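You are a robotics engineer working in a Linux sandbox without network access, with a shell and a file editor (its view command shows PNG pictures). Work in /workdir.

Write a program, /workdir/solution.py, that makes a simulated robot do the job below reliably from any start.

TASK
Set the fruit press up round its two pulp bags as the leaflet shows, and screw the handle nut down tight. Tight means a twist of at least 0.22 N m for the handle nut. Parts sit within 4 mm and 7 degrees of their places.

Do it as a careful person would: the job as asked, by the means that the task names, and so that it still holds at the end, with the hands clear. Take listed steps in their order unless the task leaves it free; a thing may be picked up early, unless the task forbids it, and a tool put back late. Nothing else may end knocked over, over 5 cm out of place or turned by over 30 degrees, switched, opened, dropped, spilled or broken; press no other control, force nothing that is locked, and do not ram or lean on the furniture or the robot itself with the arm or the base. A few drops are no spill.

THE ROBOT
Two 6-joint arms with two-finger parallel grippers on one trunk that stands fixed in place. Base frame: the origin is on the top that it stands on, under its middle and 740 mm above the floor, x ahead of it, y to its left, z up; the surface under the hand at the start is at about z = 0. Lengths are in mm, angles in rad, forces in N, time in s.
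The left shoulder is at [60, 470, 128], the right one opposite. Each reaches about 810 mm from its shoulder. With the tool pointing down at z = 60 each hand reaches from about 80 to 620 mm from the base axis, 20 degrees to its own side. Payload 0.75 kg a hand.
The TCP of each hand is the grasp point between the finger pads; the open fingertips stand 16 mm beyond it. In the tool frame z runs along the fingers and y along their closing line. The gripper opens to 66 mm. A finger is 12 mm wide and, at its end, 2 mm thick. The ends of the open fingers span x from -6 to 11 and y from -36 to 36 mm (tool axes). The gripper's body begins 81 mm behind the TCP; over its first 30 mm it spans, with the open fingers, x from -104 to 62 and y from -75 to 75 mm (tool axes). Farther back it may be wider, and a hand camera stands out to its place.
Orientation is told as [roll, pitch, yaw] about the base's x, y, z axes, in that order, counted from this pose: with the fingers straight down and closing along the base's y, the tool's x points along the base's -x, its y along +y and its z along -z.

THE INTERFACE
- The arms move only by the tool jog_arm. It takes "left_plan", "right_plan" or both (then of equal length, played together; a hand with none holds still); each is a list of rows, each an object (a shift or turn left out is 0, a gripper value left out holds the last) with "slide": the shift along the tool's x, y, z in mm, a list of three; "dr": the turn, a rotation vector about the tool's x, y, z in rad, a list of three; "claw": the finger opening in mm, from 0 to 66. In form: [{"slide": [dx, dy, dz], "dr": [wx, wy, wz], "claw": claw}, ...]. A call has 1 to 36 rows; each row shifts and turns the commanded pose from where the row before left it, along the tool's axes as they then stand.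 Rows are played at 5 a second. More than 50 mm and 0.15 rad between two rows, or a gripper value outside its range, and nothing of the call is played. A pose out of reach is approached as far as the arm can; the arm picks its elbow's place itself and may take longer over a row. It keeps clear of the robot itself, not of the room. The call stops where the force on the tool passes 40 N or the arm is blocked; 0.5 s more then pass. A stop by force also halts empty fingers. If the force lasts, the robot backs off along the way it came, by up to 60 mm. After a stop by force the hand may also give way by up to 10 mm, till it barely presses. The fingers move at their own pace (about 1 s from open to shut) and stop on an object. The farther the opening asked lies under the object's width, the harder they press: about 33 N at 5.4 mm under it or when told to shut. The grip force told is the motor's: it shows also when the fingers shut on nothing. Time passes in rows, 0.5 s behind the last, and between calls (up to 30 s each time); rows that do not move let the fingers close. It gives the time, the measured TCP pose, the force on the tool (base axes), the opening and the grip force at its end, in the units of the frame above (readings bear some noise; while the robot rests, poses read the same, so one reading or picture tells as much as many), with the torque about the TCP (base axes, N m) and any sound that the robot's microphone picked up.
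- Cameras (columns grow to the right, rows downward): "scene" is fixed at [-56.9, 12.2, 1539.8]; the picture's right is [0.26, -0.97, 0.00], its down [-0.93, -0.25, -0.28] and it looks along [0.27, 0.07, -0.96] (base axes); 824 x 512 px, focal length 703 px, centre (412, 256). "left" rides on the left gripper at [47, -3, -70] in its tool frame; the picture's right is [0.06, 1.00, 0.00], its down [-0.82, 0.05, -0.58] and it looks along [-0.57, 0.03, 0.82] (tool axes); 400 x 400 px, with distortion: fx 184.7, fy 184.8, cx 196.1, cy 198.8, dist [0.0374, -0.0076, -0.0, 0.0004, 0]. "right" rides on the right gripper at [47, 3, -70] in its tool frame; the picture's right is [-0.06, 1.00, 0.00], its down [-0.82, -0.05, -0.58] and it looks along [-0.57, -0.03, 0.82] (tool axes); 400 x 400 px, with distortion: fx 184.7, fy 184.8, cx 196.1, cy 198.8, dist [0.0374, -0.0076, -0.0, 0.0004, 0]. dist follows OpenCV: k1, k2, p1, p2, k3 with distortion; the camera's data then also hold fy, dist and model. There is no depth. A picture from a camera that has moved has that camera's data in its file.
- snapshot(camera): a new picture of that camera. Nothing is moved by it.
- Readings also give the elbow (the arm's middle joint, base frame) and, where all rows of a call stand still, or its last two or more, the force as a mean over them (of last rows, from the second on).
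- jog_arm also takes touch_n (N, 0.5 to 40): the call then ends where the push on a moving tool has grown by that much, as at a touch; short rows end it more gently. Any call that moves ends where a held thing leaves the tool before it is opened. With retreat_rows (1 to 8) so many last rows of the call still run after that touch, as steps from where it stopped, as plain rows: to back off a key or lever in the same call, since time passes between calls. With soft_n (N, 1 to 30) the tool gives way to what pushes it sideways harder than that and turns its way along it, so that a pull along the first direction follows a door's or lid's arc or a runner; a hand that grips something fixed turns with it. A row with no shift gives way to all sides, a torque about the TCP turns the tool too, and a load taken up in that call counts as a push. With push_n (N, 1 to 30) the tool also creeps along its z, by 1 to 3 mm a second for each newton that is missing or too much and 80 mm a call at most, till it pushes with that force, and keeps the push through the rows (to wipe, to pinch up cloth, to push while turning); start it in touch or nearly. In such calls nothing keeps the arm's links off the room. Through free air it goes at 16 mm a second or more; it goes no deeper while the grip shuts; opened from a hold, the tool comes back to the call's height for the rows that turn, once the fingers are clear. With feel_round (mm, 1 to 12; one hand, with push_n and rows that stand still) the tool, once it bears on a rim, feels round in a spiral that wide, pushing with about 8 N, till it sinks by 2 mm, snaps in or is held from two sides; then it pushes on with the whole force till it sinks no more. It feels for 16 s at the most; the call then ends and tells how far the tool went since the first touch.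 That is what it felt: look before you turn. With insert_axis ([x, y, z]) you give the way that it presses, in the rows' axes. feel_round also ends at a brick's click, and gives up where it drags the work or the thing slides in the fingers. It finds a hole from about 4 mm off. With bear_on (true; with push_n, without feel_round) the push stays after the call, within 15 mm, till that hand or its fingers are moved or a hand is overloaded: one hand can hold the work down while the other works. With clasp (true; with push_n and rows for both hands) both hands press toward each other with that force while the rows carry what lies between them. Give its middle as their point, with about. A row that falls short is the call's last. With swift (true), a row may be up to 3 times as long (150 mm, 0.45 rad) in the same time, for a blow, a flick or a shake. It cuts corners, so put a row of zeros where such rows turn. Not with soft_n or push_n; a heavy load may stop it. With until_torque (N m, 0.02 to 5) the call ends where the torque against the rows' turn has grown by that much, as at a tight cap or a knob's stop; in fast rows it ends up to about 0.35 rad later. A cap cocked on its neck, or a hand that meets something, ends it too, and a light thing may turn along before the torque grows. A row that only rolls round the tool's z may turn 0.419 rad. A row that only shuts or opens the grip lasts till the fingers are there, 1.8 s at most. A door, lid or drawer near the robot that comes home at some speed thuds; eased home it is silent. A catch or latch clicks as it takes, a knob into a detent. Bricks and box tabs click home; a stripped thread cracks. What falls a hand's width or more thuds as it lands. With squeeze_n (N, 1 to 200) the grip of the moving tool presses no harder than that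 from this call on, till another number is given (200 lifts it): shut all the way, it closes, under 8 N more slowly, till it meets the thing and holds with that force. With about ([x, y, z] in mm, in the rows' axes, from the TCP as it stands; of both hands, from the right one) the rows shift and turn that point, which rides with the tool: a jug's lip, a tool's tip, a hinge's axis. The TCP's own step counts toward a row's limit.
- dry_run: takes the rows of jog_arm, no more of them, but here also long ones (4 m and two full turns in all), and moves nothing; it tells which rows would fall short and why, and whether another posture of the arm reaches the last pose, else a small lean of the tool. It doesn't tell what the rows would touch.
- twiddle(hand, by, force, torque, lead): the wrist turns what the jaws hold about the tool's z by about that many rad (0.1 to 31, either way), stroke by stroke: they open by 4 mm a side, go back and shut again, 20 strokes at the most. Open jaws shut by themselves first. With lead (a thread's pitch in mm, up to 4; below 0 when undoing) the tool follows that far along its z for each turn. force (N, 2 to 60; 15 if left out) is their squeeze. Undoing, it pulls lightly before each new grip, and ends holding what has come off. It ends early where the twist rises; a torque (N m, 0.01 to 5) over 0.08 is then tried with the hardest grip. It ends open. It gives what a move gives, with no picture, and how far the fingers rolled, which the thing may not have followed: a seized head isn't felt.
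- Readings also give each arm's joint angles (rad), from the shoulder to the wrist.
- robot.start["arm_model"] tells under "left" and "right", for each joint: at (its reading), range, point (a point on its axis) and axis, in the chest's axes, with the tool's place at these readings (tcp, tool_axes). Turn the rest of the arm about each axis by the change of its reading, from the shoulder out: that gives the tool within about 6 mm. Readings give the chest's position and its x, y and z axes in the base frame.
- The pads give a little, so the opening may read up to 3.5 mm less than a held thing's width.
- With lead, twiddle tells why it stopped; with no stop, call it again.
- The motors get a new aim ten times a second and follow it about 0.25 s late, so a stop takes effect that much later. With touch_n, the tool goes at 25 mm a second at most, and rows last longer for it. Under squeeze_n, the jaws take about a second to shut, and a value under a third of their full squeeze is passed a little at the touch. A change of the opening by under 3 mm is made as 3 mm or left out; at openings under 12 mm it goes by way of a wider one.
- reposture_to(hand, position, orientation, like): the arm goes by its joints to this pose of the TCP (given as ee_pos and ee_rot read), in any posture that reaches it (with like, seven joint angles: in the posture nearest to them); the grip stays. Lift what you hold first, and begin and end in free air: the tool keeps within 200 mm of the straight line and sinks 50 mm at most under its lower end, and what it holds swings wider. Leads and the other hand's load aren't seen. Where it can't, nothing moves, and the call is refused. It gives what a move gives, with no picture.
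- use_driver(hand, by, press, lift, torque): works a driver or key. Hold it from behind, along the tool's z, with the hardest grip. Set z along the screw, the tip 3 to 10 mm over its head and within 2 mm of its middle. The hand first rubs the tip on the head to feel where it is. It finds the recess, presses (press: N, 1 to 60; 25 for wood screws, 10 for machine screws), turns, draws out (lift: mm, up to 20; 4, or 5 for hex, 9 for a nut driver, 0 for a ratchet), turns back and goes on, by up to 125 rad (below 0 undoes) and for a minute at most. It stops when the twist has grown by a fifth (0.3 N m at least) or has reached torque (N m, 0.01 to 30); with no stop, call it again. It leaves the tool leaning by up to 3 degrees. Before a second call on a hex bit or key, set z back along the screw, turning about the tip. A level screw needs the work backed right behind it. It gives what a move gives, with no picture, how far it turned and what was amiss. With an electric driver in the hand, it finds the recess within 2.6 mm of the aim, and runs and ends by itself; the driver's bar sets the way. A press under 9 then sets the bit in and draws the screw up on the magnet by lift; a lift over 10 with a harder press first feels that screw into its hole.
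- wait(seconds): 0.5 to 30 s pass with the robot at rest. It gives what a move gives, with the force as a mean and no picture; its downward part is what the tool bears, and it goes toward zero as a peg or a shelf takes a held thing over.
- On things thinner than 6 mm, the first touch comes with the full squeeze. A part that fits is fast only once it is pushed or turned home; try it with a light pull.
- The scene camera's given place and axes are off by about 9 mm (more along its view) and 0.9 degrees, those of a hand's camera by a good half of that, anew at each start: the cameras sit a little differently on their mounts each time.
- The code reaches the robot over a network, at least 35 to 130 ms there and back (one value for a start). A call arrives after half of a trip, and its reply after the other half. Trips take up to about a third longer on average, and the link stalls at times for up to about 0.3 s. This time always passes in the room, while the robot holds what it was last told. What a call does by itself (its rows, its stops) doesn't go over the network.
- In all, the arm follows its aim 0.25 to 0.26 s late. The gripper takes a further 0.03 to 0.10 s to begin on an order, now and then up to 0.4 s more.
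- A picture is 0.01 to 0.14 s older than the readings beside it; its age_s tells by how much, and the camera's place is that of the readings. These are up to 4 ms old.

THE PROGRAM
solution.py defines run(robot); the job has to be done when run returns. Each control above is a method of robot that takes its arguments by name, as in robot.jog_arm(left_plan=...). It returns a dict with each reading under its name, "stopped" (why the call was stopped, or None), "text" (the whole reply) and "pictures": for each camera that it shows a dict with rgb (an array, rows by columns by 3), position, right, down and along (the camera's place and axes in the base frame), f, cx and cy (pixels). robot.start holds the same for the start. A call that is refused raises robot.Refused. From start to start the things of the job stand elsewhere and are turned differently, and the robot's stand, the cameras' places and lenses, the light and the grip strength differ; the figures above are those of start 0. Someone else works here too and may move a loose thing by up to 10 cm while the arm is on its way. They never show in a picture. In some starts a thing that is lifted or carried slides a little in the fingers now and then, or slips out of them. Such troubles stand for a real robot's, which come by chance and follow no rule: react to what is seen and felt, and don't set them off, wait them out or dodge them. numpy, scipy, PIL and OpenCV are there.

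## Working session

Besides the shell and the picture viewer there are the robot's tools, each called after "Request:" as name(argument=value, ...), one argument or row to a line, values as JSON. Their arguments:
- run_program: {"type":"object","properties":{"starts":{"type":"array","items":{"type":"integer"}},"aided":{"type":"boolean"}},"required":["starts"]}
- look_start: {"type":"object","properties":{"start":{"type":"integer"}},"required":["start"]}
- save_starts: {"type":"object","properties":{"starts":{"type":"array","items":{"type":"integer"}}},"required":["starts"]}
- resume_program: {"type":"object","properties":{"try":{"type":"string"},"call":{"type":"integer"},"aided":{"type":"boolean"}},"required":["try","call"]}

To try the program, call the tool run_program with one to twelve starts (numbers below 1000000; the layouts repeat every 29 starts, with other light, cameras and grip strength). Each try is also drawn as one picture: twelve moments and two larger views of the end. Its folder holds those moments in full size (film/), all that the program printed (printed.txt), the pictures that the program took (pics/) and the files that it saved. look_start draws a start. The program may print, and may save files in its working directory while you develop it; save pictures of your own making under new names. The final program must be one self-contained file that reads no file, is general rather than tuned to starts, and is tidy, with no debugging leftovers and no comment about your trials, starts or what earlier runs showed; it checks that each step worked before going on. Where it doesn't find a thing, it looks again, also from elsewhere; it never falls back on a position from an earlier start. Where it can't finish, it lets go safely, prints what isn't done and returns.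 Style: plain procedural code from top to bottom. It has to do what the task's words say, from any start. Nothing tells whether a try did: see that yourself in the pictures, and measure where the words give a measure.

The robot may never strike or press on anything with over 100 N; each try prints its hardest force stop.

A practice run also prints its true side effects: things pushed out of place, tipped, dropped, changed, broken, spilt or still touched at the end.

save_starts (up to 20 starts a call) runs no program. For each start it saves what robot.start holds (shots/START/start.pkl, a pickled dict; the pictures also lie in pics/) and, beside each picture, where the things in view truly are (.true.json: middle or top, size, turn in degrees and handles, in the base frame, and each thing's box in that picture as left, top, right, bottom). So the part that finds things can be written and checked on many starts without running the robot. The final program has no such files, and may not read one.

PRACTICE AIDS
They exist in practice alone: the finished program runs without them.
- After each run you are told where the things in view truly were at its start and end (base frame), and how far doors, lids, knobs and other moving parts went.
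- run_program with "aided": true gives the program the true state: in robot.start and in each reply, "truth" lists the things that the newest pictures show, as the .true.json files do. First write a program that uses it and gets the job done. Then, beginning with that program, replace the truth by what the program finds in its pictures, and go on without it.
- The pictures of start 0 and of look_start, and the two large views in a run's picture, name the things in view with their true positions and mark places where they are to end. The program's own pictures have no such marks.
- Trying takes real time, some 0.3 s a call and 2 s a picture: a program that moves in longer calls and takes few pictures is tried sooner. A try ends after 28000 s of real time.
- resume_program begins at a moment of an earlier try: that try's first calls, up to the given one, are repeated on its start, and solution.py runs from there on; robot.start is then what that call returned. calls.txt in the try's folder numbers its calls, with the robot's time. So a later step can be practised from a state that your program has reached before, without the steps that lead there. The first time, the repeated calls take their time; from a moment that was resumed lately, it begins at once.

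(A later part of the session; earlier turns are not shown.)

```bash
cd /workdir && ls && wc -l src/*.py && cat dev/trailer.py && cat dev/hooks.py && cat dev/build.py
```

```text
bench
dev
pics
runs
shots
solution.py
src
start0
tmp
    81 src/10_geometry.py
    99 src/20_arms.py
   199 src/30_parts.py
   289 src/40_vision.py
   268 src/50_search.py
   150 src/55_fallen.py
   180 src/60_room.py
   147 src/70_motion.py
   535 src/80_plan.py
   159 src/85_survey.py
   241 src/90_handle.py
   108 src/95_nut.py
    92 src/99_run.py
  2548 total


# ================================================================ DEV ONLY
import pickle as _pk, time as _tm, os as _os, traceback as _tb, sys as _sys
np.set_printoptions(precision=2, suppress=True, linewidth=220)
_D = Record(calls=0, time=0.0, cpu0=_tm.process_time(), log=None, n=0)


def say(*a):
    print(f"[{_D.calls} {_D.time:.0f}s]", *a, flush=True)


class _Proxy:
    def __init__(s, robot):
        s.r, s.start, s.Refused = robot, robot.start, getattr(robot, "Refused", Exception)
        s.put("start", {}, robot.start)

    def put(s, name, kw, reply):
        _D.time = reply.get("time", _D.time)
        if _D.log is None:
            return
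        r = dict(reply)
        r["pictures"] = {c: dict(p, rgb=cv2.imencode(".png", np.asarray(p["rgb"], np.uint8))[1])
                         for c, p in (r.get("pictures") or {}).items()}
        _pk.dump((name, kw, r), _D.log); _D.log.flush()

    def __getattr__(s, name):
        def call(**kw):
            reply = getattr(s.r, name)(**kw)
            _D.calls += 1
            s.put(name, kw, reply)
            return reply
        return call


class _Pickler(_pk.Pickler):
    def persistent_id(s, o):
        return next((k for k, v in s.shapes.items() if v is o), None) if isinstance(o, Record) else None


def save_state(w, tag):
    if _D.log is not None:
        with open(f"state_{tag}.pkl", "wb") as f:
            p = _Pickler(f)
            p.shapes = w.shapes
            p.dump({k: v for k, v in vars(w).items() if k not in ("robot", "shapes", "grips", "fixtures")})


def load_state(path, robot=None):
    if not hasattr(_D, "shapes"):
        _D.shapes = {k: e.make() for k, e in KINDS.items()}
        _D.grips, _D.fixtures = {k: usual_grips(k, _D.shapes[k]) for k in GRIPS}, fixtures()
    u = _pk.Unpickler(open(path, "rb") if isinstance(path, str) else __import__("io").BytesIO(path))
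    u.persistent_load = _D.shapes.get
    w = Record(**{"attempt": None, "last_spot": None, "surveys": 1, **u.load()}, robot=robot, fixtures=_D.fixtures, shapes=_D.shapes, grips=_D.grips)
    for t in w.things + ([w.move.thing] if w.move else []):
        t.shape, t.sure = w.shapes[t.kind], getattr(t, "sure", True)
    for a in w.arms:
        a.failures = getattr(a, "failures", [])
    return w


def _hook(name, after=None, before=None):
    if name not in globals():
        return
    f = globals()[name]

    def g(*a, **k):
        if before:
            before(*a, **k)
        r = f(*a, **k)
        if after:
            after(r, *a, **k)
        return r
    globals()[name] = g


_hook("map_table", lambda r, w, v: say("map", len(w.things), "cpu %.0f" % (_tm.process_time() - _D.cpu0),
      " ".join("%s %.2f" % (t.kind[:2], t.merit) for t in w.things if t.merit < 0.4)))
#HOOKS
_run = run


def run(robot, record=True):
    _D.log = open("log.pkl", "wb") if record else None
    try:
        _run(_Proxy(robot))
    except Exception:
        say("CRASH", _tb.format_exc()[-600:])
    say("END cpu %.0f" % (_tm.process_time() - _D.cpu0), "MB", __import__("resource").getrusage(0).ru_maxrss // 1024)
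_T = Record(f=None)


def tr(*a):
    if _T.f is None:
        _T.f = open("trace.txt", "w") if _D.log else _sys.stdout
    print(f"[{_D.calls} {_D.time:.0f}]", *a, file=_T.f, flush=True)


def _d(a, b):
    s = pose_step(inv(a) @ b)
    return "(%.1f %.1f %.1f | %.1f %.1f %.1f)" % (*s[:3], *(s[3:] / DEG))


def _p(t):
    return "%s %.2f at %s up %s" % (t.kind, t.merit, middle_of(t).round(), t.pose[2, :3].round(2)) if t else None


def _plan0(w):
    _D.n += 1
    save_state(w, "%02d_%s_c%d" % (_D.n, next_kind(w), _D.calls))


def _plan1(w, m):
    tr("==== MOVE", _D.n, m.thing.kind, m.arm.name, m.goal, "usual" if m.usual else "held" if m.arm.load else "AWKWARD slant %.0f" % min(norm(pose_step(inv(m.grip) @ f @ m.hold)[3:]) / DEG for f in flips(m.thing.shape)),
       "tilt %.0f/%.0f w %.0f" % (np.arccos(-(m.thing.pose @ m.grip)[2, 2]) / DEG, np.arccos(-(m.seat @ m.hold)[2, 2]) / DEG, m.width), "from", middle_of(m.thing).round(), "to", m.seat[:3, 3].round(),
       "lift", m.lift[:3, 3].round(), "cpu %.0f" % (_tm.process_time() - _D.cpu0))


_hook("plan_move", None, _plan0)
_hook("carry_out", None, _plan1)
_hook("locate", lambda r, w, a, t: tr("locate", _d(_T.p, t.pose), "merit %.2f" % t.merit),
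      lambda w, a, t: setattr(_T, "p", t.pose))
_hook("fit_to_press", lambda r, w, v, t, s, c=None: tr("fit" if c else "CHECK", _d(_T.p, t.pose), "sup %.2f n %d" % (t.support, t.points_seen),
      "views", *["%.2f/%d" % (x.support, x.points_seen) + _d(tool_pose(x.arm, x.joints) @ x.arm.mount, x.pose) for x in v]),
      lambda w, v, t, s, c=None: setattr(_T, "p", t.pose))
_hook("check_seat", lambda r, w, m: tr("seated", _d(m.seat, m.thing.pose)))
_hook("settle", lambda r, w, a, tool, *p: tr("settle %d calls" % (_D.calls - _T.c), "%.1f" % r),
      lambda *a: setattr(_T, "c", _D.calls))
_hook("glide", lambda r, w, a, tool, *p: tr("   glide %.0f" % norm((_T.g - tool)[:3, 3]), "err", ((a.tool @ inv(tool) @ _T.f0(a, tool)) - _T.f0(a, tool))[:3, 3].round(1), "F", a.force, "Tz %.2f" % a.torque[2]),
      lambda w, a, *p: setattr(_T, "g", a.tool))
_T.f0 = lambda a, tool: tool @ a.grip if a.load else tool
_hook("set_fingers", lambda r, w, a, o, **k: tr("fingers", a.name, o, "->", a.opening))
_hook("go", lambda r, w, a, g, *o: tr("travel", r, a.name, "err %.1f" % norm((a.tool - tool_pose(a, g))[:3, 3])))
_hook("find_route", lambda r, *a: tr("   route", None if r is None else "%d pts mingap %.0f" % (len(r[1]), r[1].min())))
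_hook("lower", lambda r, w, a, seat: tr("lower", r, _d(seat, a.load.pose)))
_hook("jiggle", lambda r, w, a: tr("jiggle z", a.load.pose[2, 3].round(1)))

_hook("work_on", None, lambda w, s: (tr("RECOVER", s, _sys.last_mishap), save_state(w, "rec_c%d" % _D.calls)))
_sys.last_mishap = None
_print = print


def print(*a, **k):
    if str(a[0]).startswith("Mishap"):
        _sys.last_mishap = a[0][:70]
        a = ("[%d]" % _D.calls, a[0][8:80])
    _print(*a, **k)


_hook("screw_down", None, lambda w: (tr("==== SCREW"), save_state(w, "screw_c%d" % _D.calls)))
_hook("grip_hub", lambda r, w, wr, nut: tr("hub h %.1f" % height_over(nut, w.tray), "sup %.2f" % nut.support))
_hook("turn_hub", lambda r, w, wr, *a, **k: tr("stroke", r, "az %.0f" % ((hub_azimuth(w, wr) - wr.azimuths[0]) / DEG), "T", wr.arm.torque, "F", wr.arm.force))
_hook("tighten", lambda r, w, wr: say("tighten %.2f" % r))
_hook("jog", lambda r, *a, **k: r and tr("STOP", r))
_hook("seek_load", lambda r, w, a, v: tr("seek_load", _d(shift(*PAD_CENTRE), inv(a.tool) @ a.load.pose @ inv(a.grip) @ shift(*PAD_CENTRE))))
_hook("filling", lambda r, v, t, s: _sys._getframe(2).f_code.co_name in ("check_seat", "recheck_placed") and tr("fill %.2f %.1f" % r))
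_hook("seek", lambda r, w, v, k, s, *a: tr("SEEK", k, len(v), "views", len(s), "spots:", _p(r), "cpu %.0f" % (_tm.process_time() - _D.cpu0)))
_hook("recheck", lambda r, w, v, t: (not t.sure or not any(t is x for x in w.things)) and tr("RECHECK", _p(t), "doubted" if any(t is x for x in w.things) else "gone"))
_hook("recheck_placed", lambda r, w, v, t: t.placed or tr("UNPLACED", _p(t)))
_hook("look_closely", lambda r, w, t: tr("CLOSELY", r, r and w.things[-1].placed), lambda w, t: save_state(w, "close_c%d" % _D.calls))
_hook("survey", None, lambda w, m: tr("SURVEY missing", missing(w)))
import glob,sys,os
def source(dev=False,extra=''):
    s=''.join(open(f).read() for f in sorted(glob.glob('/workdir/src/*.py'))).rstrip()+'\n'
    if dev:
        hooks=open('/workdir/dev/hooks.py').read() if os.path.exists('/workdir/dev/hooks.py') else ''
        s+=open('/workdir/dev/trailer.py').read().replace('#HOOKS',hooks+extra)
    return s
def load():
    import types
    m=types.ModuleType('prog');sys.modules['prog']=m
    src=source(True);fn='/workdir/tmp/prog_%d.py'%(hash(src)%1)
    open(fn,'w').write(src);exec(compile(src,fn,'exec'),m.__dict__);return m
if __name__=='__main__':
    a=sys.argv[1:]
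    open('/workdir/solution.py','w').write(source(a[:1]!=['final'],open(a[0]).read() if a and a[0]!='final' else ''))
```

```bash
cd /workdir && cat src/10_geometry.py src/20_arms.py src/30_parts.py
```

```text
"""Builds the fruit press round its two pulp bags and screws the handle nut down.

The hand cameras find the parts and calibrate both arms on them. Each part is then looked at,
picked up, measured in the fingers, lowered to its place and looked at again.
Lengths are in mm and angles in rad; a pose is a 4 x 4 matrix in the base frame.
"""
from types import SimpleNamespace as Record

import cv2
import numpy as np
from numpy.linalg import inv, norm
from scipy.linalg import block_diag
from scipy.optimize import linear_sum_assignment
from scipy.sparse.csgraph import dijkstra
from scipy.spatial import cKDTree
from scipy.spatial.transform import Rotation

DEG = np.pi / 180
X, Y, Z = 0, 1, 2


# ---------------------------------------------------------------- poses

def turn(axis, angle):
    """Rotation about a coordinate axis; an array of angles gives an array of poses."""
    angle = np.asarray(angle, float)
    pose = np.tile(np.eye(4), angle.shape + (1, 1))
    i, j = (axis + 1) % 3, (axis + 2) % 3
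    pose[..., i, i] = pose[..., j, j] = np.cos(angle)
    pose[..., j, i] = np.sin(angle)
    pose[..., i, j] = -np.sin(angle)
    return pose


def shift(x=0.0, y=0.0, z=0.0):
    offset = np.stack(np.broadcast_arrays(x, y, z), -1)
    pose = np.tile(np.eye(4), offset.shape[:-1] + (1, 1))
    pose[..., :3, 3] = offset
    return pose


def apply(pose, points):
    return points @ pose[..., :3, :3].swapaxes(-1, -2) + pose[..., None, :3, 3]


def step_pose(step):
    """Pose from a shift and a rotation vector."""
    pose = shift(*step[:3])
    pose[:3, :3] = cv2.Rodrigues(np.array(step[3:], float))[0]
    return pose


def pose_step(pose):
    return np.r_[pose[:3, 3], Rotation.from_matrix(pose[:3, :3]).as_rotvec()]


def twists(pose):
    """Turns a small step in the pose's own axes into a twist about the base's origin."""
    rotation = pose[:3, :3]
    matrix = block_diag(rotation, rotation)
    matrix[:3, 3:] = np.cross(pose[:3, 3], rotation.T).T
    return matrix


def heading(pose):
    return np.arctan2(pose[Y, X], pose[X, X])


def wrap(angle):
    return (angle + np.pi) % (2 * np.pi) - np.pi


def unit(vectors):
    return vectors / (norm(vectors, axis=-1, keepdims=True) + 1e-12)


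def spread(x, y, z, roll, pitch, yaw):
    """Uncertainty of a pose in its own axes, from mm and degrees."""
    return np.diag([x, y, z, roll * DEG, pitch * DEG, yaw * DEG])


# ---------------------------------------------------------------- the arms' geometry

UPPER_ARM, FOREARM, WRIST_TO_TCP = (59.55, 300.0), 300.0, 199.8
JOINT_LOW = np.array([-2.6, -1.6, 0.42, -2.95, 0.27, -2.95])
JOINT_HIGH = np.array([2.6, 1.15, 2.9, 2.95, 2.1, 2.95])
FINGERS_DOWN = turn(Y, np.pi)
FLANGE = turn(Y, np.pi / 2)
WIDE_OPEN = 66.0


def links(arm, joints):
    """Poses of upper arm, forearm, wrist and tool when the motors read these angles."""
    q = np.moveaxis(joints + arm.offsets, -1, 0)
    upper = arm.stand @ turn(Z, arm.sense * q[0]) @ turn(Y, q[1])
    fore = upper @ shift(UPPER_ARM[0], 0, UPPER_ARM[1]) @ turn(Y, q[2] - np.pi / 2)
    wrist = fore @ shift(FOREARM) @ turn(X, arm.sense * q[3]) @ turn(Y, q[4])
    tool = wrist @ shift(WRIST_TO_TCP) @ turn(X, arm.sense * q[5]) @ FLANGE
    return upper, fore, wrist, tool


def tool_pose(arm, joints):
    return links(arm, joints)[3]


def solve_joints(arm, tool):
    """Motor angles for a tool pose, with the elbow up and the wrist bent forward."""
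    tool = inv(arm.stand) @ tool
    wrist = tool[..., :3, 3] - WRIST_TO_TCP * tool[..., :3, Z]
    upper, crank = np.hypot(*UPPER_ARM), np.arctan2(*UPPER_ARM)
    cosine = ((wrist ** 2).sum(-1) - upper ** 2 - FOREARM ** 2) / (2 * upper * FOREARM)
    bend = np.arccos(np.clip(cosine, -1, 1))
    waist = np.arctan2(wrist[..., Y], wrist[..., X])
    shoulder = (np.arctan2(norm(wrist[..., :2], axis=-1), wrist[..., Z]) - crank
                - np.arctan2(FOREARM * np.sin(bend), upper + FOREARM * np.cos(bend)))
    rest = turn(Y, np.pi / 2 - shoulder - bend - crank) @ turn(Z, -waist) @ tool @ FLANGE.T
    return np.stack([arm.sense * waist, shoulder, bend + crank,
                     arm.sense * np.arctan2(rest[..., Y, X], -rest[..., Z, X]),
                     np.arccos(np.clip(rest[..., X, X], -1, 1)),
                     arm.sense * np.arctan2(rest[..., X, Y], rest[..., X, Z])], -1) - arm.offsets


def reach(arm, tool):
    """Like solve_joints, but nan where a joint would leave its range."""
    joints = solve_joints(arm, tool)
    within = ((joints >= JOINT_LOW) & (joints <= JOINT_HIGH)).all(-1, keepdims=True)
    return np.where(within, joints, np.nan)


def joint_twists(arm, joints):
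    upper, fore, wrist, _ = links(arm, joints)
    axes = np.array([arm.sense * arm.stand[:3, Z], upper[:3, Y], fore[:3, Y],
                     arm.sense * fore[:3, X], wrist[:3, Y], arm.sense * wrist[:3, X]])
    points = np.array([link[:3, 3] for link in (upper, upper, fore, wrist, wrist, wrist)])
    return np.c_[np.cross(points, axes), axes].T


def shoulder_load(arm, joints, mass):
    """The torque in N m that the arm's weight and a load of so many kg put on the shoulder."""
    _, fore, wrist, tool = links(arm, joints)
    levers = [norm((link - arm.stand)[..., :2, 3], axis=-1) for link in (fore, wrist, tool)]
    return 0.00981 * sum(share * lever for share, lever in zip((0.99, 0.89, 0.38 + mass), levers))


def leaning(azimuth, tilt, roll=0.0):
    """A tool that points along the azimuth, tilted from straight down; camera below at roll 0."""
    return turn(Z, azimuth) @ turn(Y, -np.asarray(tilt)) @ FINGERS_DOWN @ turn(Z, roll)


def finger_section(z):
    """A finger's extent at this z of the tool: from and to along x, and outward from its pad."""
    return [np.interp(z, [-62, -42, -25, -4, 16], values) for values in (
        [-31, -23, -15.5, -8, -1], [31, 23, 17.3, 13.1, 9.1], [4, 4, 2, 0, 0],
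        [27, 27, 19, 10, 1.5])]


def corners(xs, ys, zs):
    return np.array([(x, y, z) for x in xs for y in ys for z in zs], float)


HAND_BOXES = [((-32, 32), (-75, 75), (-112, -81)), ((-30, 30), (-35, 35), (-175, -112)),
              ((44, 62), (-12, 12), (-86, -62)), ((-110, -60), (-21, 21), (-135, -95)),
              ((-60, -30), (-15, 15), (-140, -110))]


def arm_pieces(arm, joints, opening):
    """The arm as convex pieces, each given by its corners in the base frame."""
    upper, fore, _, tool = links(arm, joints)
    pieces = [corners(*box) for box in HAND_BOXES] + [corners((-17, 0), (-70, 70), (-81, -66))]
    for side in (1, -1):
        for span in ((16, -4), (-4, -25), (-25, -42), (-42, -66)):
            pieces.append(np.vstack([
                corners((low, high), side * (opening / 2 + np.array([inner, outer])), [z])
                for z, (low, high, inner, outer) in zip(span, map(finger_section, span))]))
    return [apply(tool, piece) for piece in pieces] + [
        apply(fore, corners((-30, 330), (-36, 36), (-28, 28))),
        apply(upper, corners((-30, 70), (-45, 45), (0, 330))),
        apply(arm.stand, corners((-100, 100), (-100, 100), (-128, 20)))]


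# ---------------------------------------------------------------- the shapes of the things

def outline(points, z):
    return np.c_[np.array(points, float), np.full(len(points), float(z))]


def circle(radius, z, count=24, centre=(0, 0), start=0.0):
    angles = start + np.arange(count) * 2 * np.pi / count
    return outline(radius * np.c_[np.cos(angles), np.sin(angles)] + centre, z)


def oblong(half_x, half_y, z, centre=(0, 0)):
    return outline(np.array([[1, 1], [-1, 1], [-1, -1], [1, -1]]) * (half_x, half_y) + centre, z)


def arc(radius, half_angle, count):
    angles = np.linspace(-half_angle, half_angle, count)
    return radius * np.c_[np.cos(angles), np.sin(angles)]


def loft(rings, hollow=False):
    """Vertices and triangles of the solid through these rings; a hollow one closes on itself."""
    count, levels = len(rings[0]), len(rings)
    here, ahead = np.arange(count), np.roll(np.arange(count), -1)
    faces = []
    for level in range(levels if hollow else levels - 1):
        low, high = level * count, (level + 1) % levels * count
        faces += [np.c_[low + here, low + ahead, high + ahead],
                  np.c_[low + here, high + ahead, high + here]]
    if not hollow:
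        hub, top = np.full(count, levels * count), (levels - 1) * count
        faces += [np.c_[hub, ahead, here], np.c_[hub + 1, top + here, top + ahead]]
        rings = list(rings) + [rings[0].mean(0), rings[-1].mean(0)]
    return np.vstack(rings), np.vstack(faces)


def lathe(profile, count=24, centre=(0, 0), hollow=False, start=0.0):
    return loft([circle(radius, z, count, centre, start) for radius, z in profile], hollow)


def box(half_x, half_y, low, high, centre=(0, 0)):
    return loft([oblong(half_x, half_y, z, centre) for z in (low, high)])


def moved(pose, solid):
    return apply(pose, solid[0]), solid[1]


def rod(start, end, radius):
    """A round bar between two points of the x-z plane."""
    run = np.subtract(end, start)
    return moved(shift(start[0], 0, start[1]) @ turn(Y, np.arctan2(*run)),
                 lathe([(radius, 0), (radius, norm(run))], 10))


def skin_points(triangles, spacing):
    """Points all over the triangles, about so far apart."""
    points = []
    for triangle in triangles:
        sides = norm(np.roll(triangle, 1, 0) - np.roll(triangle, 2, 0), axis=1)
        apex, first, second = np.roll(triangle, -sides.argmin(), 0)
        across = np.linspace(first, second, int(2 * sides.min() / spacing) + 2)
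        along = np.linspace(0, 1, int(2 * sides.max() / spacing) + 2)[:, None, None]
        points.append((apex + along * (across - apex)).reshape(-1, 3))
    points = np.vstack(points)
    cells = np.round(points / spacing).astype(int) @ [1 << 24, 1 << 12, 1]
    return points[np.unique(cells, return_index=True)[1]]


def make_shape(colour, solids, marks=(), crease=0.85, spacing=2.5):
    """Faces, edges and skin of a thing; marks are outlines drawn on faces that look up."""
    triangles, edges = [], []
    for vertices, faces in solids:
        corner = vertices[faces]
        normals = unit(np.cross(corner[:, 1] - corner[:, 0], corner[:, 2] - corner[:, 0]))
        ends = np.vstack([faces[:, [0, 1]], faces[:, [1, 2]], faces[:, [2, 0]]])
        order = np.argsort(ends.min(1) * len(vertices) + ends.max(1), kind="stable")
        one, other = normals[order[0::2] % len(faces)], normals[order[1::2] % len(faces)]
        edge = np.concatenate([vertices[ends[order[0::2]]], one[:, None], other[:, None]], 1)
        edges.append(edge[(one * other).sum(1) < 0.9999])
        triangles.append(corner)
    for mark in marks:
        up = np.tile([0, 0, 1.0], (len(mark), 1))
        edges.append(np.stack([mark, np.roll(mark, -1, 0), up, up], 1))
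    triangles, edges = np.vstack(triangles), np.vstack(edges)
    bend = (edges[:, 2] * edges[:, 3]).sum(1)
    skin = skin_points(triangles, spacing)
    low, high = triangles.min((0, 1)), triangles.max((0, 1))
    return Record(colour=colour, triangles=triangles, edges=edges, drawn=bend > 0.9999,
                  sharp=(bend < crease) | (bend > 0.9999), skin=skin, low=low, high=high,
                  middle=(low + high) / 2, radius=norm(skin - (low + high) / 2, axis=1).max())


SPINDLE = [(7.5, 56), (7.5, 245), (5.2, 253)]
RACK_FLOOR = 8.0


def spindle_shape():
    return make_shape("grey", [lathe(SPINDLE, 12)], crease=0.75)


def base_shape():
    solids = [lathe([(102.5, 38.1), (112, 67.1), (106.9, 67.1), (99.1, 49)], 48),
              lathe(SPINDLE, 12), box(10, 20, 49, 56.2), rod((-105, 44.5), (-132, 39), 6.8)]
    for leg in turn(Z, np.arange(3) * 120 * DEG):
        solids += [moved(leg, lathe([(16, 0), (16, 5.5)], 16, (112.6, 0))),
                   moved(leg, rod((114.7, 6), (89.4, 42), 9))]
    return make_shape("red", solids, crease=0.75)


def floor_shape():
    octagon = [(apothem / np.cos(np.pi / 8), z)
               for apothem, z in ((59.5, 6), (58, 21.8), (55.35, 21.8), (55.35, 6))]
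    wedge = loft([outline([(63.7, -tip), (74.4, -heel), (74.4, heel), (63.7, tip)], z)
                  for tip, heel, z in ((3.07, 7.35, 6), (1.44, 5.83, 21.75))])
    solids = [lathe([(80, 0), (80, 24), (76, 24), (73.55, 6)], 48),
              lathe(octagon, 8, hollow=True, start=np.pi / 8)]
    solids += [moved(turn(Z, (k + 0.5) * np.pi / 4), wedge) for k in range(8)]
    solids += [box(8.6, 15.2, 6, 16.5, (0, y)) for y in (-38.7, 38.7)]
    return make_shape("grey", solids, [oblong(10.4, 20.6, 6.02)])


def stave_shape():
    return make_shape("wood", [loft([
        outline(np.r_[arc(radius, np.arcsin(21 / radius), 7), [(60, 21), (60, -21)]] - (66.5, 0), z)
        for radius, z in ((73, 0), (73, 94), (69.2, 94.01), (69.2, 112), (66, 120))])])


def bag_shape():
    return make_shape("purple", [loft([
        outline(arc(radius, np.arccos(flat / radius), 15) - (31, 0), z)
        for radius, flat, z in ((49.2, 12, 0), (51.7, 11.2, 6.5), (51.2, 11.2, 87.6),
                                (48.1, 12.1, 91.5))])], crease=-2)


def hoop_shape():
    ring = lathe([(72.8, 0), (72.8, 17.6), (70.8, 17.6), (70.8, 0)], 48, hollow=True)
    return make_shape("dark", [ring] + [box(5.5, 11, 0.8, 17.2, (0, y)) for y in (-82.5, 82.5)])


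def board_shape():
    rim = arc(58.5, np.arccos(0.84 / 58.5), 19)
    stations = [0, 6, 12, 18]
    notch = np.c_[np.interp(range(19), stations, [0.84, 9.5, 9.5, 0.84]),
                  np.interp(range(19), stations, [-9.7, -9.7, 9.7, 9.7])]
    slab = loft([np.array([(*inner, 0), (*inner, 15.6), (*outer, 15.6), (*outer, 0)])
                 for inner, outer in zip(notch, rim)])
    pegs = [lathe([(4.9, 15.6), (4.9, 36), (2.7, 40)], 12, (24, y)) for y in (-26, 26)]
    return make_shape("wood", [moved(shift(-29.5), solid) for solid in [slab] + pegs], crease=0.8)


def block_shape():
    return make_shape("wood", [box(41, 12, 0, 34)],
                      [circle(5.5, 34.01, 16, (x, 0)) for x in (-24, 24)])


def plate_shape():
    return make_shape("green", [box(20, 52, 0, 21.8)], [circle(8.6, 21.81, 16)])


def washer_shape():
    return make_shape("brass", [lathe([(20.6, 0), (20.6, 11), (9, 11), (9, 0)], hollow=True)])


def nut_shape():
    solids = [lathe([(17.5, 0), (17.5, 33.7), (8.3, 33.7), (8.3, 0)], hollow=True)]
    ball = [(9.2 * np.sin(a), 16 - 9.2 * np.cos(a)) for a in np.linspace(0.2, np.pi - 0.2, 7)]
    for side in (1, -1):
        solids += [rod((side * 15, 16), (side * 56, 16), 5), lathe(ball, 12, (side * 56, 0))]
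    return make_shape("red", solids, crease=0.6)


def rack_shape():
    return make_shape("wood", [box(50, 144.9, 0, RACK_FLOOR)] + [
        box(4.2, 145, 0, 28.3, (x, 0)) for x in (-46.2, -22.2, 22.2, 46.2)], spacing=4)


def leaflet_shape():
    return make_shape("pale", [moved(turn(Y, 29.5 * DEG), box(1, 211, 1, 305))], spacing=6)


# How to make each shape, how many there are, and after how many degrees it looks the same again.
KINDS = {kind: Record(make=make, count=count, period=period) for kind, make, count, period in (
    ("base", base_shape, 1, 360), ("rack", rack_shape, 1, 180), ("leaflet", leaflet_shape, 1, 360),
    ("floor", floor_shape, 1, 180), ("bag", bag_shape, 2, 360), ("hoop", hoop_shape, 1, 180),
    ("plate", plate_shape, 1, 180), ("washer", washer_shape, 1, 15), ("nut", nut_shape, 1, 180),
    ("stave", stave_shape, 8, 360), ("board", board_shape, 2, 360), ("block", block_shape, 2, 180),
    ("spindle", spindle_shape, 0, 15))}

MASSES = {"floor": 0.47, "bag": 0.32, "hoop": 0.2, "nut": 0.2}

# These are the same upside down.
REVERSIBLE = ("bag", "hoop", "block", "plate", "washer")


def flips(shape):
    """No turn, and a half turn about each axis through the middle of the shape."""
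    middle = shift(*shape.middle)
    return middle @ [np.eye(4), *(turn(axis, np.pi) for axis in (X, Y, Z))] @ inv(middle)
```

```bash
cd /workdir && cat src/60_room.py src/70_motion.py
```

```text
# ---------------------------------------------------------------- keeping clear

BACK_WALL, SIDE_WALLS, FAR = 795.0, 800.0, 60.0
PARKED = np.array([0.1, -0.8, 1.9, 0, 1.6, 0])
JOINT_LEVERS = np.array([500, 450, 350, 140, 200, 110.0])


def box_balls(sides, cell):
    """Balls (x, y, z, radius) that fill a box."""
    counts = [max(1, round((high - low) / cell)) for low, high in sides]
    centres = corners(*[np.linspace(*side, 2 * n + 1)[1::2] for side, n in zip(sides, counts)])
    return np.c_[centres, np.full(len(centres), 0.5 * norm(np.ptp(sides, axis=1) / counts))]


def finger_balls():
    balls = []
    for z in (14.5, 11.5, 8, 3.5, -2, -9, -17, -27, -39, -53, -68):
        low, high, inner, outer = finger_section(z)
        radius = (outer - inner) / 2 + 0.6
        balls += [(x, (inner + outer) / 2, z, radius)
                  for x in np.linspace(low + 0.8 * radius, high - 0.8 * radius, 3)]
    return np.array(balls)


FINGER = finger_balls()
BODY = np.vstack([box_balls(sides, 26) for sides in HAND_BOXES])
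HAND = np.vstack([FINGER, FINGER * (1, -1, 1, 1), BODY])
HAND_SPREAD = np.outer(np.repeat([0.5, -0.5, 0], [len(FINGER), len(FINGER), len(BODY)]), (0, 1, 0))
FORE_BALLS = np.array([(x, 0, 0, 42) for x in range(0, 331, 30)], float)
UPPER_BALLS = np.array([(max(0, z - 240), 0, z, 52) for z in range(180, 301, 40)], float)
RADII = np.r_[HAND[:, 3], FORE_BALLS[:, 3], UPPER_BALLS[:, 3]]


def hand_centres(opening):
    return HAND[:, :3] + np.multiply.outer(opening, HAND_SPREAD)


def ball_centres(arm, joints, opening):
    upper, fore, _, tool = links(arm, joints)
    return np.concatenate([apply(tool, hand_centres(opening)), apply(fore, FORE_BALLS[:, :3]),
                           apply(upper, UPPER_BALLS[:, :3])], -2)


def ball_skin(centres, radii):
    directions = unit(np.delete(corners(*[(-1, 0, 1)] * 3), 13, 0))
    return (centres[..., None, :] + radii[:, None, None] * directions).reshape(-1, 3)


def arm_skin(arm, joints, opening):
    """Points all over the arm in one posture or several."""
    return ball_skin(ball_centres(arm, joints, opening), RADII)


def fixtures():
    """Points all over the arms' pedestals and the camera post between them."""
    solids = [lathe([(55, 0), (55, 50), (30, 60), (30, 700)])]
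    solids += [lathe([(108, 0), (108, 30), (98, 35), (98, 165)], centre=(60, y)) for y in (470, -470)]
    return np.vstack([skin_points(vertices[faces], 6) for vertices, faces in solids])


def other_arm(w, arm):
    return w.arms[arm is w.arms[0]]


def make_room(w, without=(), extra=()):
    """All that stands on the table, but for some things, and with some more points."""
    points = [apply(thing.pose, thing.shape.skin) for thing in w.things
              if not thing.held and not any(thing is item for item in without)]
    return cKDTree(np.vstack([w.fixtures, *points, *extra]), 32, False, balanced_tree=False)


def room_round(w, arm):
    """The room as this arm finds it, with the other arm in it."""
    other = other_arm(w, arm)
    extra = [arm_skin(other, other.joints, other.opening)]
    if other.load:
        extra.append(apply(other.load.pose, other.load.shape.skin))
    return make_room(w, extra=extra)


def ball_gaps(room, centres, radii, far):
    """How far each ball is from the room, the table and the walls, up to far."""
    gaps = np.empty(centres.shape[:-1])
    for group in (radii < 13, (radii >= 13) & (radii < 35), radii >= 35):
        if group.any():
            gaps[..., group] = room.query(centres[..., group, :], eps=0.03,
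                                          distance_upper_bound=far + radii[group].max())[0]
    planes = np.minimum(BACK_WALL - centres[..., X], SIDE_WALLS - abs(centres[..., Y]))
    return np.minimum(np.minimum(gaps, np.minimum(planes, centres[..., Z] + 2.5)) - radii, far)


def clearance(room, arm, joints, opening, load=None, far=FAR):
    """The least gap between the arm, with a load given by points in its tool's frame, and all else."""
    centres = ball_centres(arm, joints, opening)
    gaps = ball_gaps(room, centres, RADII, far).min(-1)
    bulky = np.flatnonzero((HAND[:, 3] > 10) & (HAND[:, Z] > -130))[::2]
    points, radii = centres[..., bulky, :], RADII[bulky]
    if load is not None:
        carried, size = apply(tool_pose(arm, joints), load), np.full(len(load), 3.0)
        gaps = np.minimum(gaps, ball_gaps(room, carried, size, far).min(-1))
        points, radii = np.concatenate([points, carried[..., ::4, :]], -2), np.r_[radii, size[::4]]
    limbs = np.r_[len(HAND):len(HAND) + 9:2, len(RADII) - len(UPPER_BALLS):len(RADII)]
    own = norm(points[..., None, :] - centres[..., None, limbs, :], axis=-1)
    return np.minimum(gaps, 2 * (own - radii[:, None] - RADII[limbs] + 8).min((-1, -2)))


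def load_points(arm):
    if not arm.load:
        return None
    skin = arm.load.shape.skin
    cells = np.round(skin / 13).astype(int) @ [1 << 24, 1 << 12, 1]
    return apply(arm.grip, skin[np.unique(cells, return_index=True)[1]])


def burden(arm, joints, kind):
    """A price for carrying such a thing far from the shoulder; infinite where that would stall."""
    torque = shoulder_load(arm, joints, MASSES.get(kind, 0))
    return np.where(torque < 12.4, 4 * np.clip(torque - 11.2, 0, None) ** 2, np.inf)


def way_points(arm, goal, extra):
    """Postures above the straight way to the goal, and extra ones scattered round it."""
    direct = np.linspace(arm.joints, goal, 5)
    tools = tool_pose(arm, direct)
    inward = unit((arm.stand - tools)[:, :2, 3]).T
    lifted = [reach(arm, shift(*(back * inward), up) @ tools)
              for up in (60, 130, 210) for back in (0, 90, 190)]
    drawn = [reach(arm, tools[[0, -1]] @ shift(z=-back)) for back in (40, 100)]
    folded = [direct + share * (PARKED - direct) * (0, 1, 1, 0, 0.5, 0) for share in (0.2, 0.5, 1)]
    nodes = np.vstack(lifted + drawn + folded)
    nodes = nodes[~np.isnan(nodes[:, 0])]
    random = np.random.default_rng(extra)
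    scattered = random.choice(np.vstack([nodes, direct, direct]), extra) + random.normal(
        size=(extra, 6)) * random.uniform(10, 70, (extra, 1)) / JOINT_LEVERS
    return np.vstack([nodes, np.clip(scattered, JOINT_LOW, JOINT_HIGH)])


def find_route(w, arm, goal):
    """A way to the goal that keeps high and wide of all things, as joint angles and gaps, or None."""
    room, load = room_round(w, arm), load_points(arm)
    ends = np.array([arm.joints, goal])
    end_gaps = clearance(room, arm, ends, arm.opening, load)

    def toll(joints):
        gaps = clearance(room, arm, joints, arm.opening, load)
        away = norm((joints[:, None] - ends) * JOINT_LEVERS, axis=-1)
        needed = np.minimum((end_gaps - 2 + 0.12 * away).min(1), 14)
        points = HAND[:1, :3] if load is None else load
        height = apply(tool_pose(arm, joints), points)[..., Z].min(-1)
        cost = 1 + 8 * (1 - gaps / FAR) ** 3 + np.clip(170 - height, 0, None) / 25
        if arm.load:
            cost += np.minimum(burden(arm, joints, arm.load.kind), 20)
        return np.where(gaps > needed, cost, np.inf), gaps

    for extra in (0, 60, 200):
        nodes = np.vstack([ends, way_points(arm, goal, extra)])
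        tolls = toll(nodes)[0]
        lengths = norm((nodes[:, None] - nodes) * JOINT_LEVERS, axis=-1) + 1e-3
        costs, legs = lengths * (tolls[:, None] + tolls) / 2 + 40, {}
        best, route = np.inf, None
        while len(legs) < (150 if route is None else 25):
            total, previous = dijkstra(costs, indices=1, return_predecessors=True)
            if best <= 1.1 * total[0]:
                break
            stops = [0]
            while stops[-1] != 1:
                stops.append(previous[stops[-1]])
            chain = list(zip(stops, stops[1:]))
            for a, b in set(chain) - set(legs):
                joints = np.linspace(nodes[a], nodes[b], int(lengths[a, b] / 18) + 2)[1:]
                cost, gaps = toll(joints)
                legs[a, b] = np.c_[joints, gaps]
                costs[a, b] = costs[b, a] = lengths[a, b] * cost.mean() + 40
            if sum(costs[leg] for leg in chain) < best:
                best, route = sum(costs[leg] for leg in chain), np.vstack([legs[leg] for leg in chain])
        if route is not None:
            return route[:, :6], route[:, 6]
    return None


# ---------------------------------------------------------------- moving the arms

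# Per joint, in rad: the lag from friction, and what each mm of the hand's lever adds to it and to the sag.
FRICTION_LAG = np.array([2.8, -1.8, 2.5, 2.5, 3, 2]) / 1e3
FRICTION_GROWTH = np.array([0, 3.1, 1.5, 0, 0, 0]) / 1e5
SAG_GROWTH = np.array([0, 3.7, 3, 0, 0, 0]) / 1e5
TURN_LEVER = 333.0


def tool_reading(reply, arm):
    pose = shift(*reply[arm.name + "_ee_pos"])
    pose[:3, :3] = Rotation.from_euler("xyz", reply[arm.name + "_ee_rot"]).as_matrix()
    return pose @ FINGERS_DOWN


def set_joints(arm, joints):
    arm.joints, arm.tool = joints, tool_pose(arm, joints)
    if arm.load:
        arm.load.pose = arm.tool @ arm.grip


def take_readings(w, reply):
    for arm in w.arms:
        set_joints(arm, solve_joints(arm.told, tool_reading(reply, arm)))
        arm.opening = float(reply[arm.name + "_grip_width"])
        arm.force = np.array(reply[arm.name + "_ft_force"])
        arm.torque = np.array(reply[arm.name + "_ft_torque"])


def jog(w, arm, rows, **options):
    """Plays the rows. Raises if the load is lost or the arm is stopped; a torque stop is returned."""
    for first in range(0, len(rows), 36):
        reply = w.robot.jog_arm(**{arm.name + "_plan": rows[first:first + 36]}, **options)
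        take_readings(w, reply)
        stop, w.last_spot = reply["stopped"], arm.tool[:3, 3]
        if stop:
            arm.lead = np.array([0, 1, 1, 0, 0, 0.0])
        if arm.load and (arm.opening < arm.held_width / 2 - 0.5 or "left the tool" in str(stop)):
            lost, arm.load = arm.load, None
            forget(w, lost)
            raise RuntimeError(f"a {lost.kind} slipped out of the {arm.name} hand")
        if stop and "until_torque" not in options:
            raise RuntimeError(f"the {arm.name} arm was {stop.split(';')[0]}")
        if stop:
            return stop
    return None


def set_fingers(w, arm, opening, **options):
    jog(w, arm, [{"claw": float(opening)}], **options)


def straight(start, end, spacing=8):
    """Poses along the straight way from one pose to another, without the first."""
    step = pose_step(inv(start) @ end)
    count = int(max(norm(step[:3]), TURN_LEVER * norm(step[3:])) / spacing) + 1
    return np.array([start @ step_pose(step * (k + 1) / count) for k in range(count)])


def aims_for(arm, joints):
    """Tool poses that lead the soft arm through these postures against its weight and friction."""
    upper, fore, _, tool = links(arm.told, joints)
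    levers = np.zeros_like(joints)
    for k, link in ((1, upper), (2, fore)):
        levers[:, k] = norm((tool @ shift(z=-110) - link)[:, :2, 3], axis=1)
    bands = np.maximum(FRICTION_LAG + FRICTION_GROWTH * levers, 0.002)
    leads = [arm.lead]
    for change in np.diff(joints, axis=0):
        leads.append(np.clip(leads[-1] + change / 0.002, -1, 1))
    arm.lead = leads[-1]
    return tool_pose(arm.told, joints + bands * leads - SAG_GROWTH * levers)


def drive(w, arm, path, pace, opening=None, **options):
    """Runs the arm through these joint angles at so many mm a row."""
    path = np.vstack([arm.joints, path])
    tools = tool_pose(arm.told, path)
    steps = np.array([pose_step(step) for step in inv(tools[:-1]) @ tools[1:]])
    lengths = np.max([norm(steps[:, :3], axis=1), TURN_LEVER * norm(steps[:, 3:], axis=1),
                      230 * abs(np.diff(path, axis=0)).max(1)], 0) + 1e-6
    along = np.r_[0, np.cumsum(lengths)]
    fine = np.linspace(0, along[-1], 200)
    speed = np.interp(fine, along[1:], np.broadcast_to(pace, lengths.shape))
    speed[[0, -1]] = np.minimum(speed[[0, -1]], 2)
    speed = np.sqrt((speed ** 2 + 24 * abs(fine[:, None] - fine)).min(1))
    clock = np.r_[0, np.cumsum(np.diff(fine) * 2 / (speed[1:] + speed[:-1]))]
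    marks = np.interp(np.linspace(0, clock[-1], int(clock[-1]) + 2), clock, fine)
    joints = np.stack([np.interp(marks, along, angles) for angles in path.T], 1)
    aims = aims_for(arm, joints)
    aims = np.vstack([aims[:1]] + [straight(*pair, 49.5) for pair in zip(aims, aims[1:])])
    rows = [{"slide": step[:3].tolist(), "dr": step[3:].tolist()}
            for step in map(pose_step, inv(aims[:-1]) @ aims[1:])]
    if opening is not None:
        rows[-min(len(rows), 6)]["claw"] = float(opening)
    return jog(w, arm, rows, **options)


def glide(w, arm, tool, pace=10, opening=None):
    drive(w, arm, solve_joints(arm, straight(arm.tool, tool)), pace, opening)


def misfit(tool, goal, points):
    """How far the worst of these points of the tool is from its goal; the height counts less."""
    return norm((apply(tool, points) - apply(goal, points)) * (1, 1, 0.45), axis=1).max()


def settle(w, arm, tool, tolerance, points=corners([4], [-25, 25], [16])):
    """Corrects the soft arm until these points of the tool are within the tolerance; returns their error."""
    for attempt in range(9):
        error = misfit(arm.tool, tool, points)
        if error < tolerance * (1 + attempt / 8) or attempt == 8:
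            return error
        glide(w, arm, arm.tool @ step_pose(pose_step(inv(arm.tool) @ tool) * (1 - 0.6 / (1 + error))), 6)


def go(w, arm, goal, opening=None):
    """Takes the arm to the goal if there is a clear way, and tells whether there was."""
    if norm((goal - arm.joints) * JOINT_LEVERS) < (40 if goal is PARKED else 2):
        if opening and abs(opening - arm.opening) > 1:
            set_fingers(w, arm, opening)
        return True
    route = find_route(w, arm, goal)
    if route is None:
        return False
    path, gaps = route
    drive(w, arm, path, np.clip(0.9 * gaps, 8, 38), opening)
    if norm((arm.tool - tool_pose(arm, goal))[:3, 3]) > 22:
        set_joints(arm, goal)
        drive(w, arm, path[:-8:-1], 12)
        raise RuntimeError(f"the {arm.name} arm met something on its way")
    return True


def travel(w, arm, goal, opening=None):
    """Takes the arm to the goal, parking the other arm if it bars all ways."""
    if not go(w, arm, goal, opening):
        if not (go(w, other_arm(w, arm), PARKED) and go(w, arm, goal, opening)):
            raise RuntimeError(f"the {arm.name} arm finds no clear way")


def look(w, arm):
    picture = w.robot.snapshot(camera=arm.name)["pictures"][arm.name]
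    view = make_view(w, arm, picture)
    set_joints(arm, view.joints)
    return view
```

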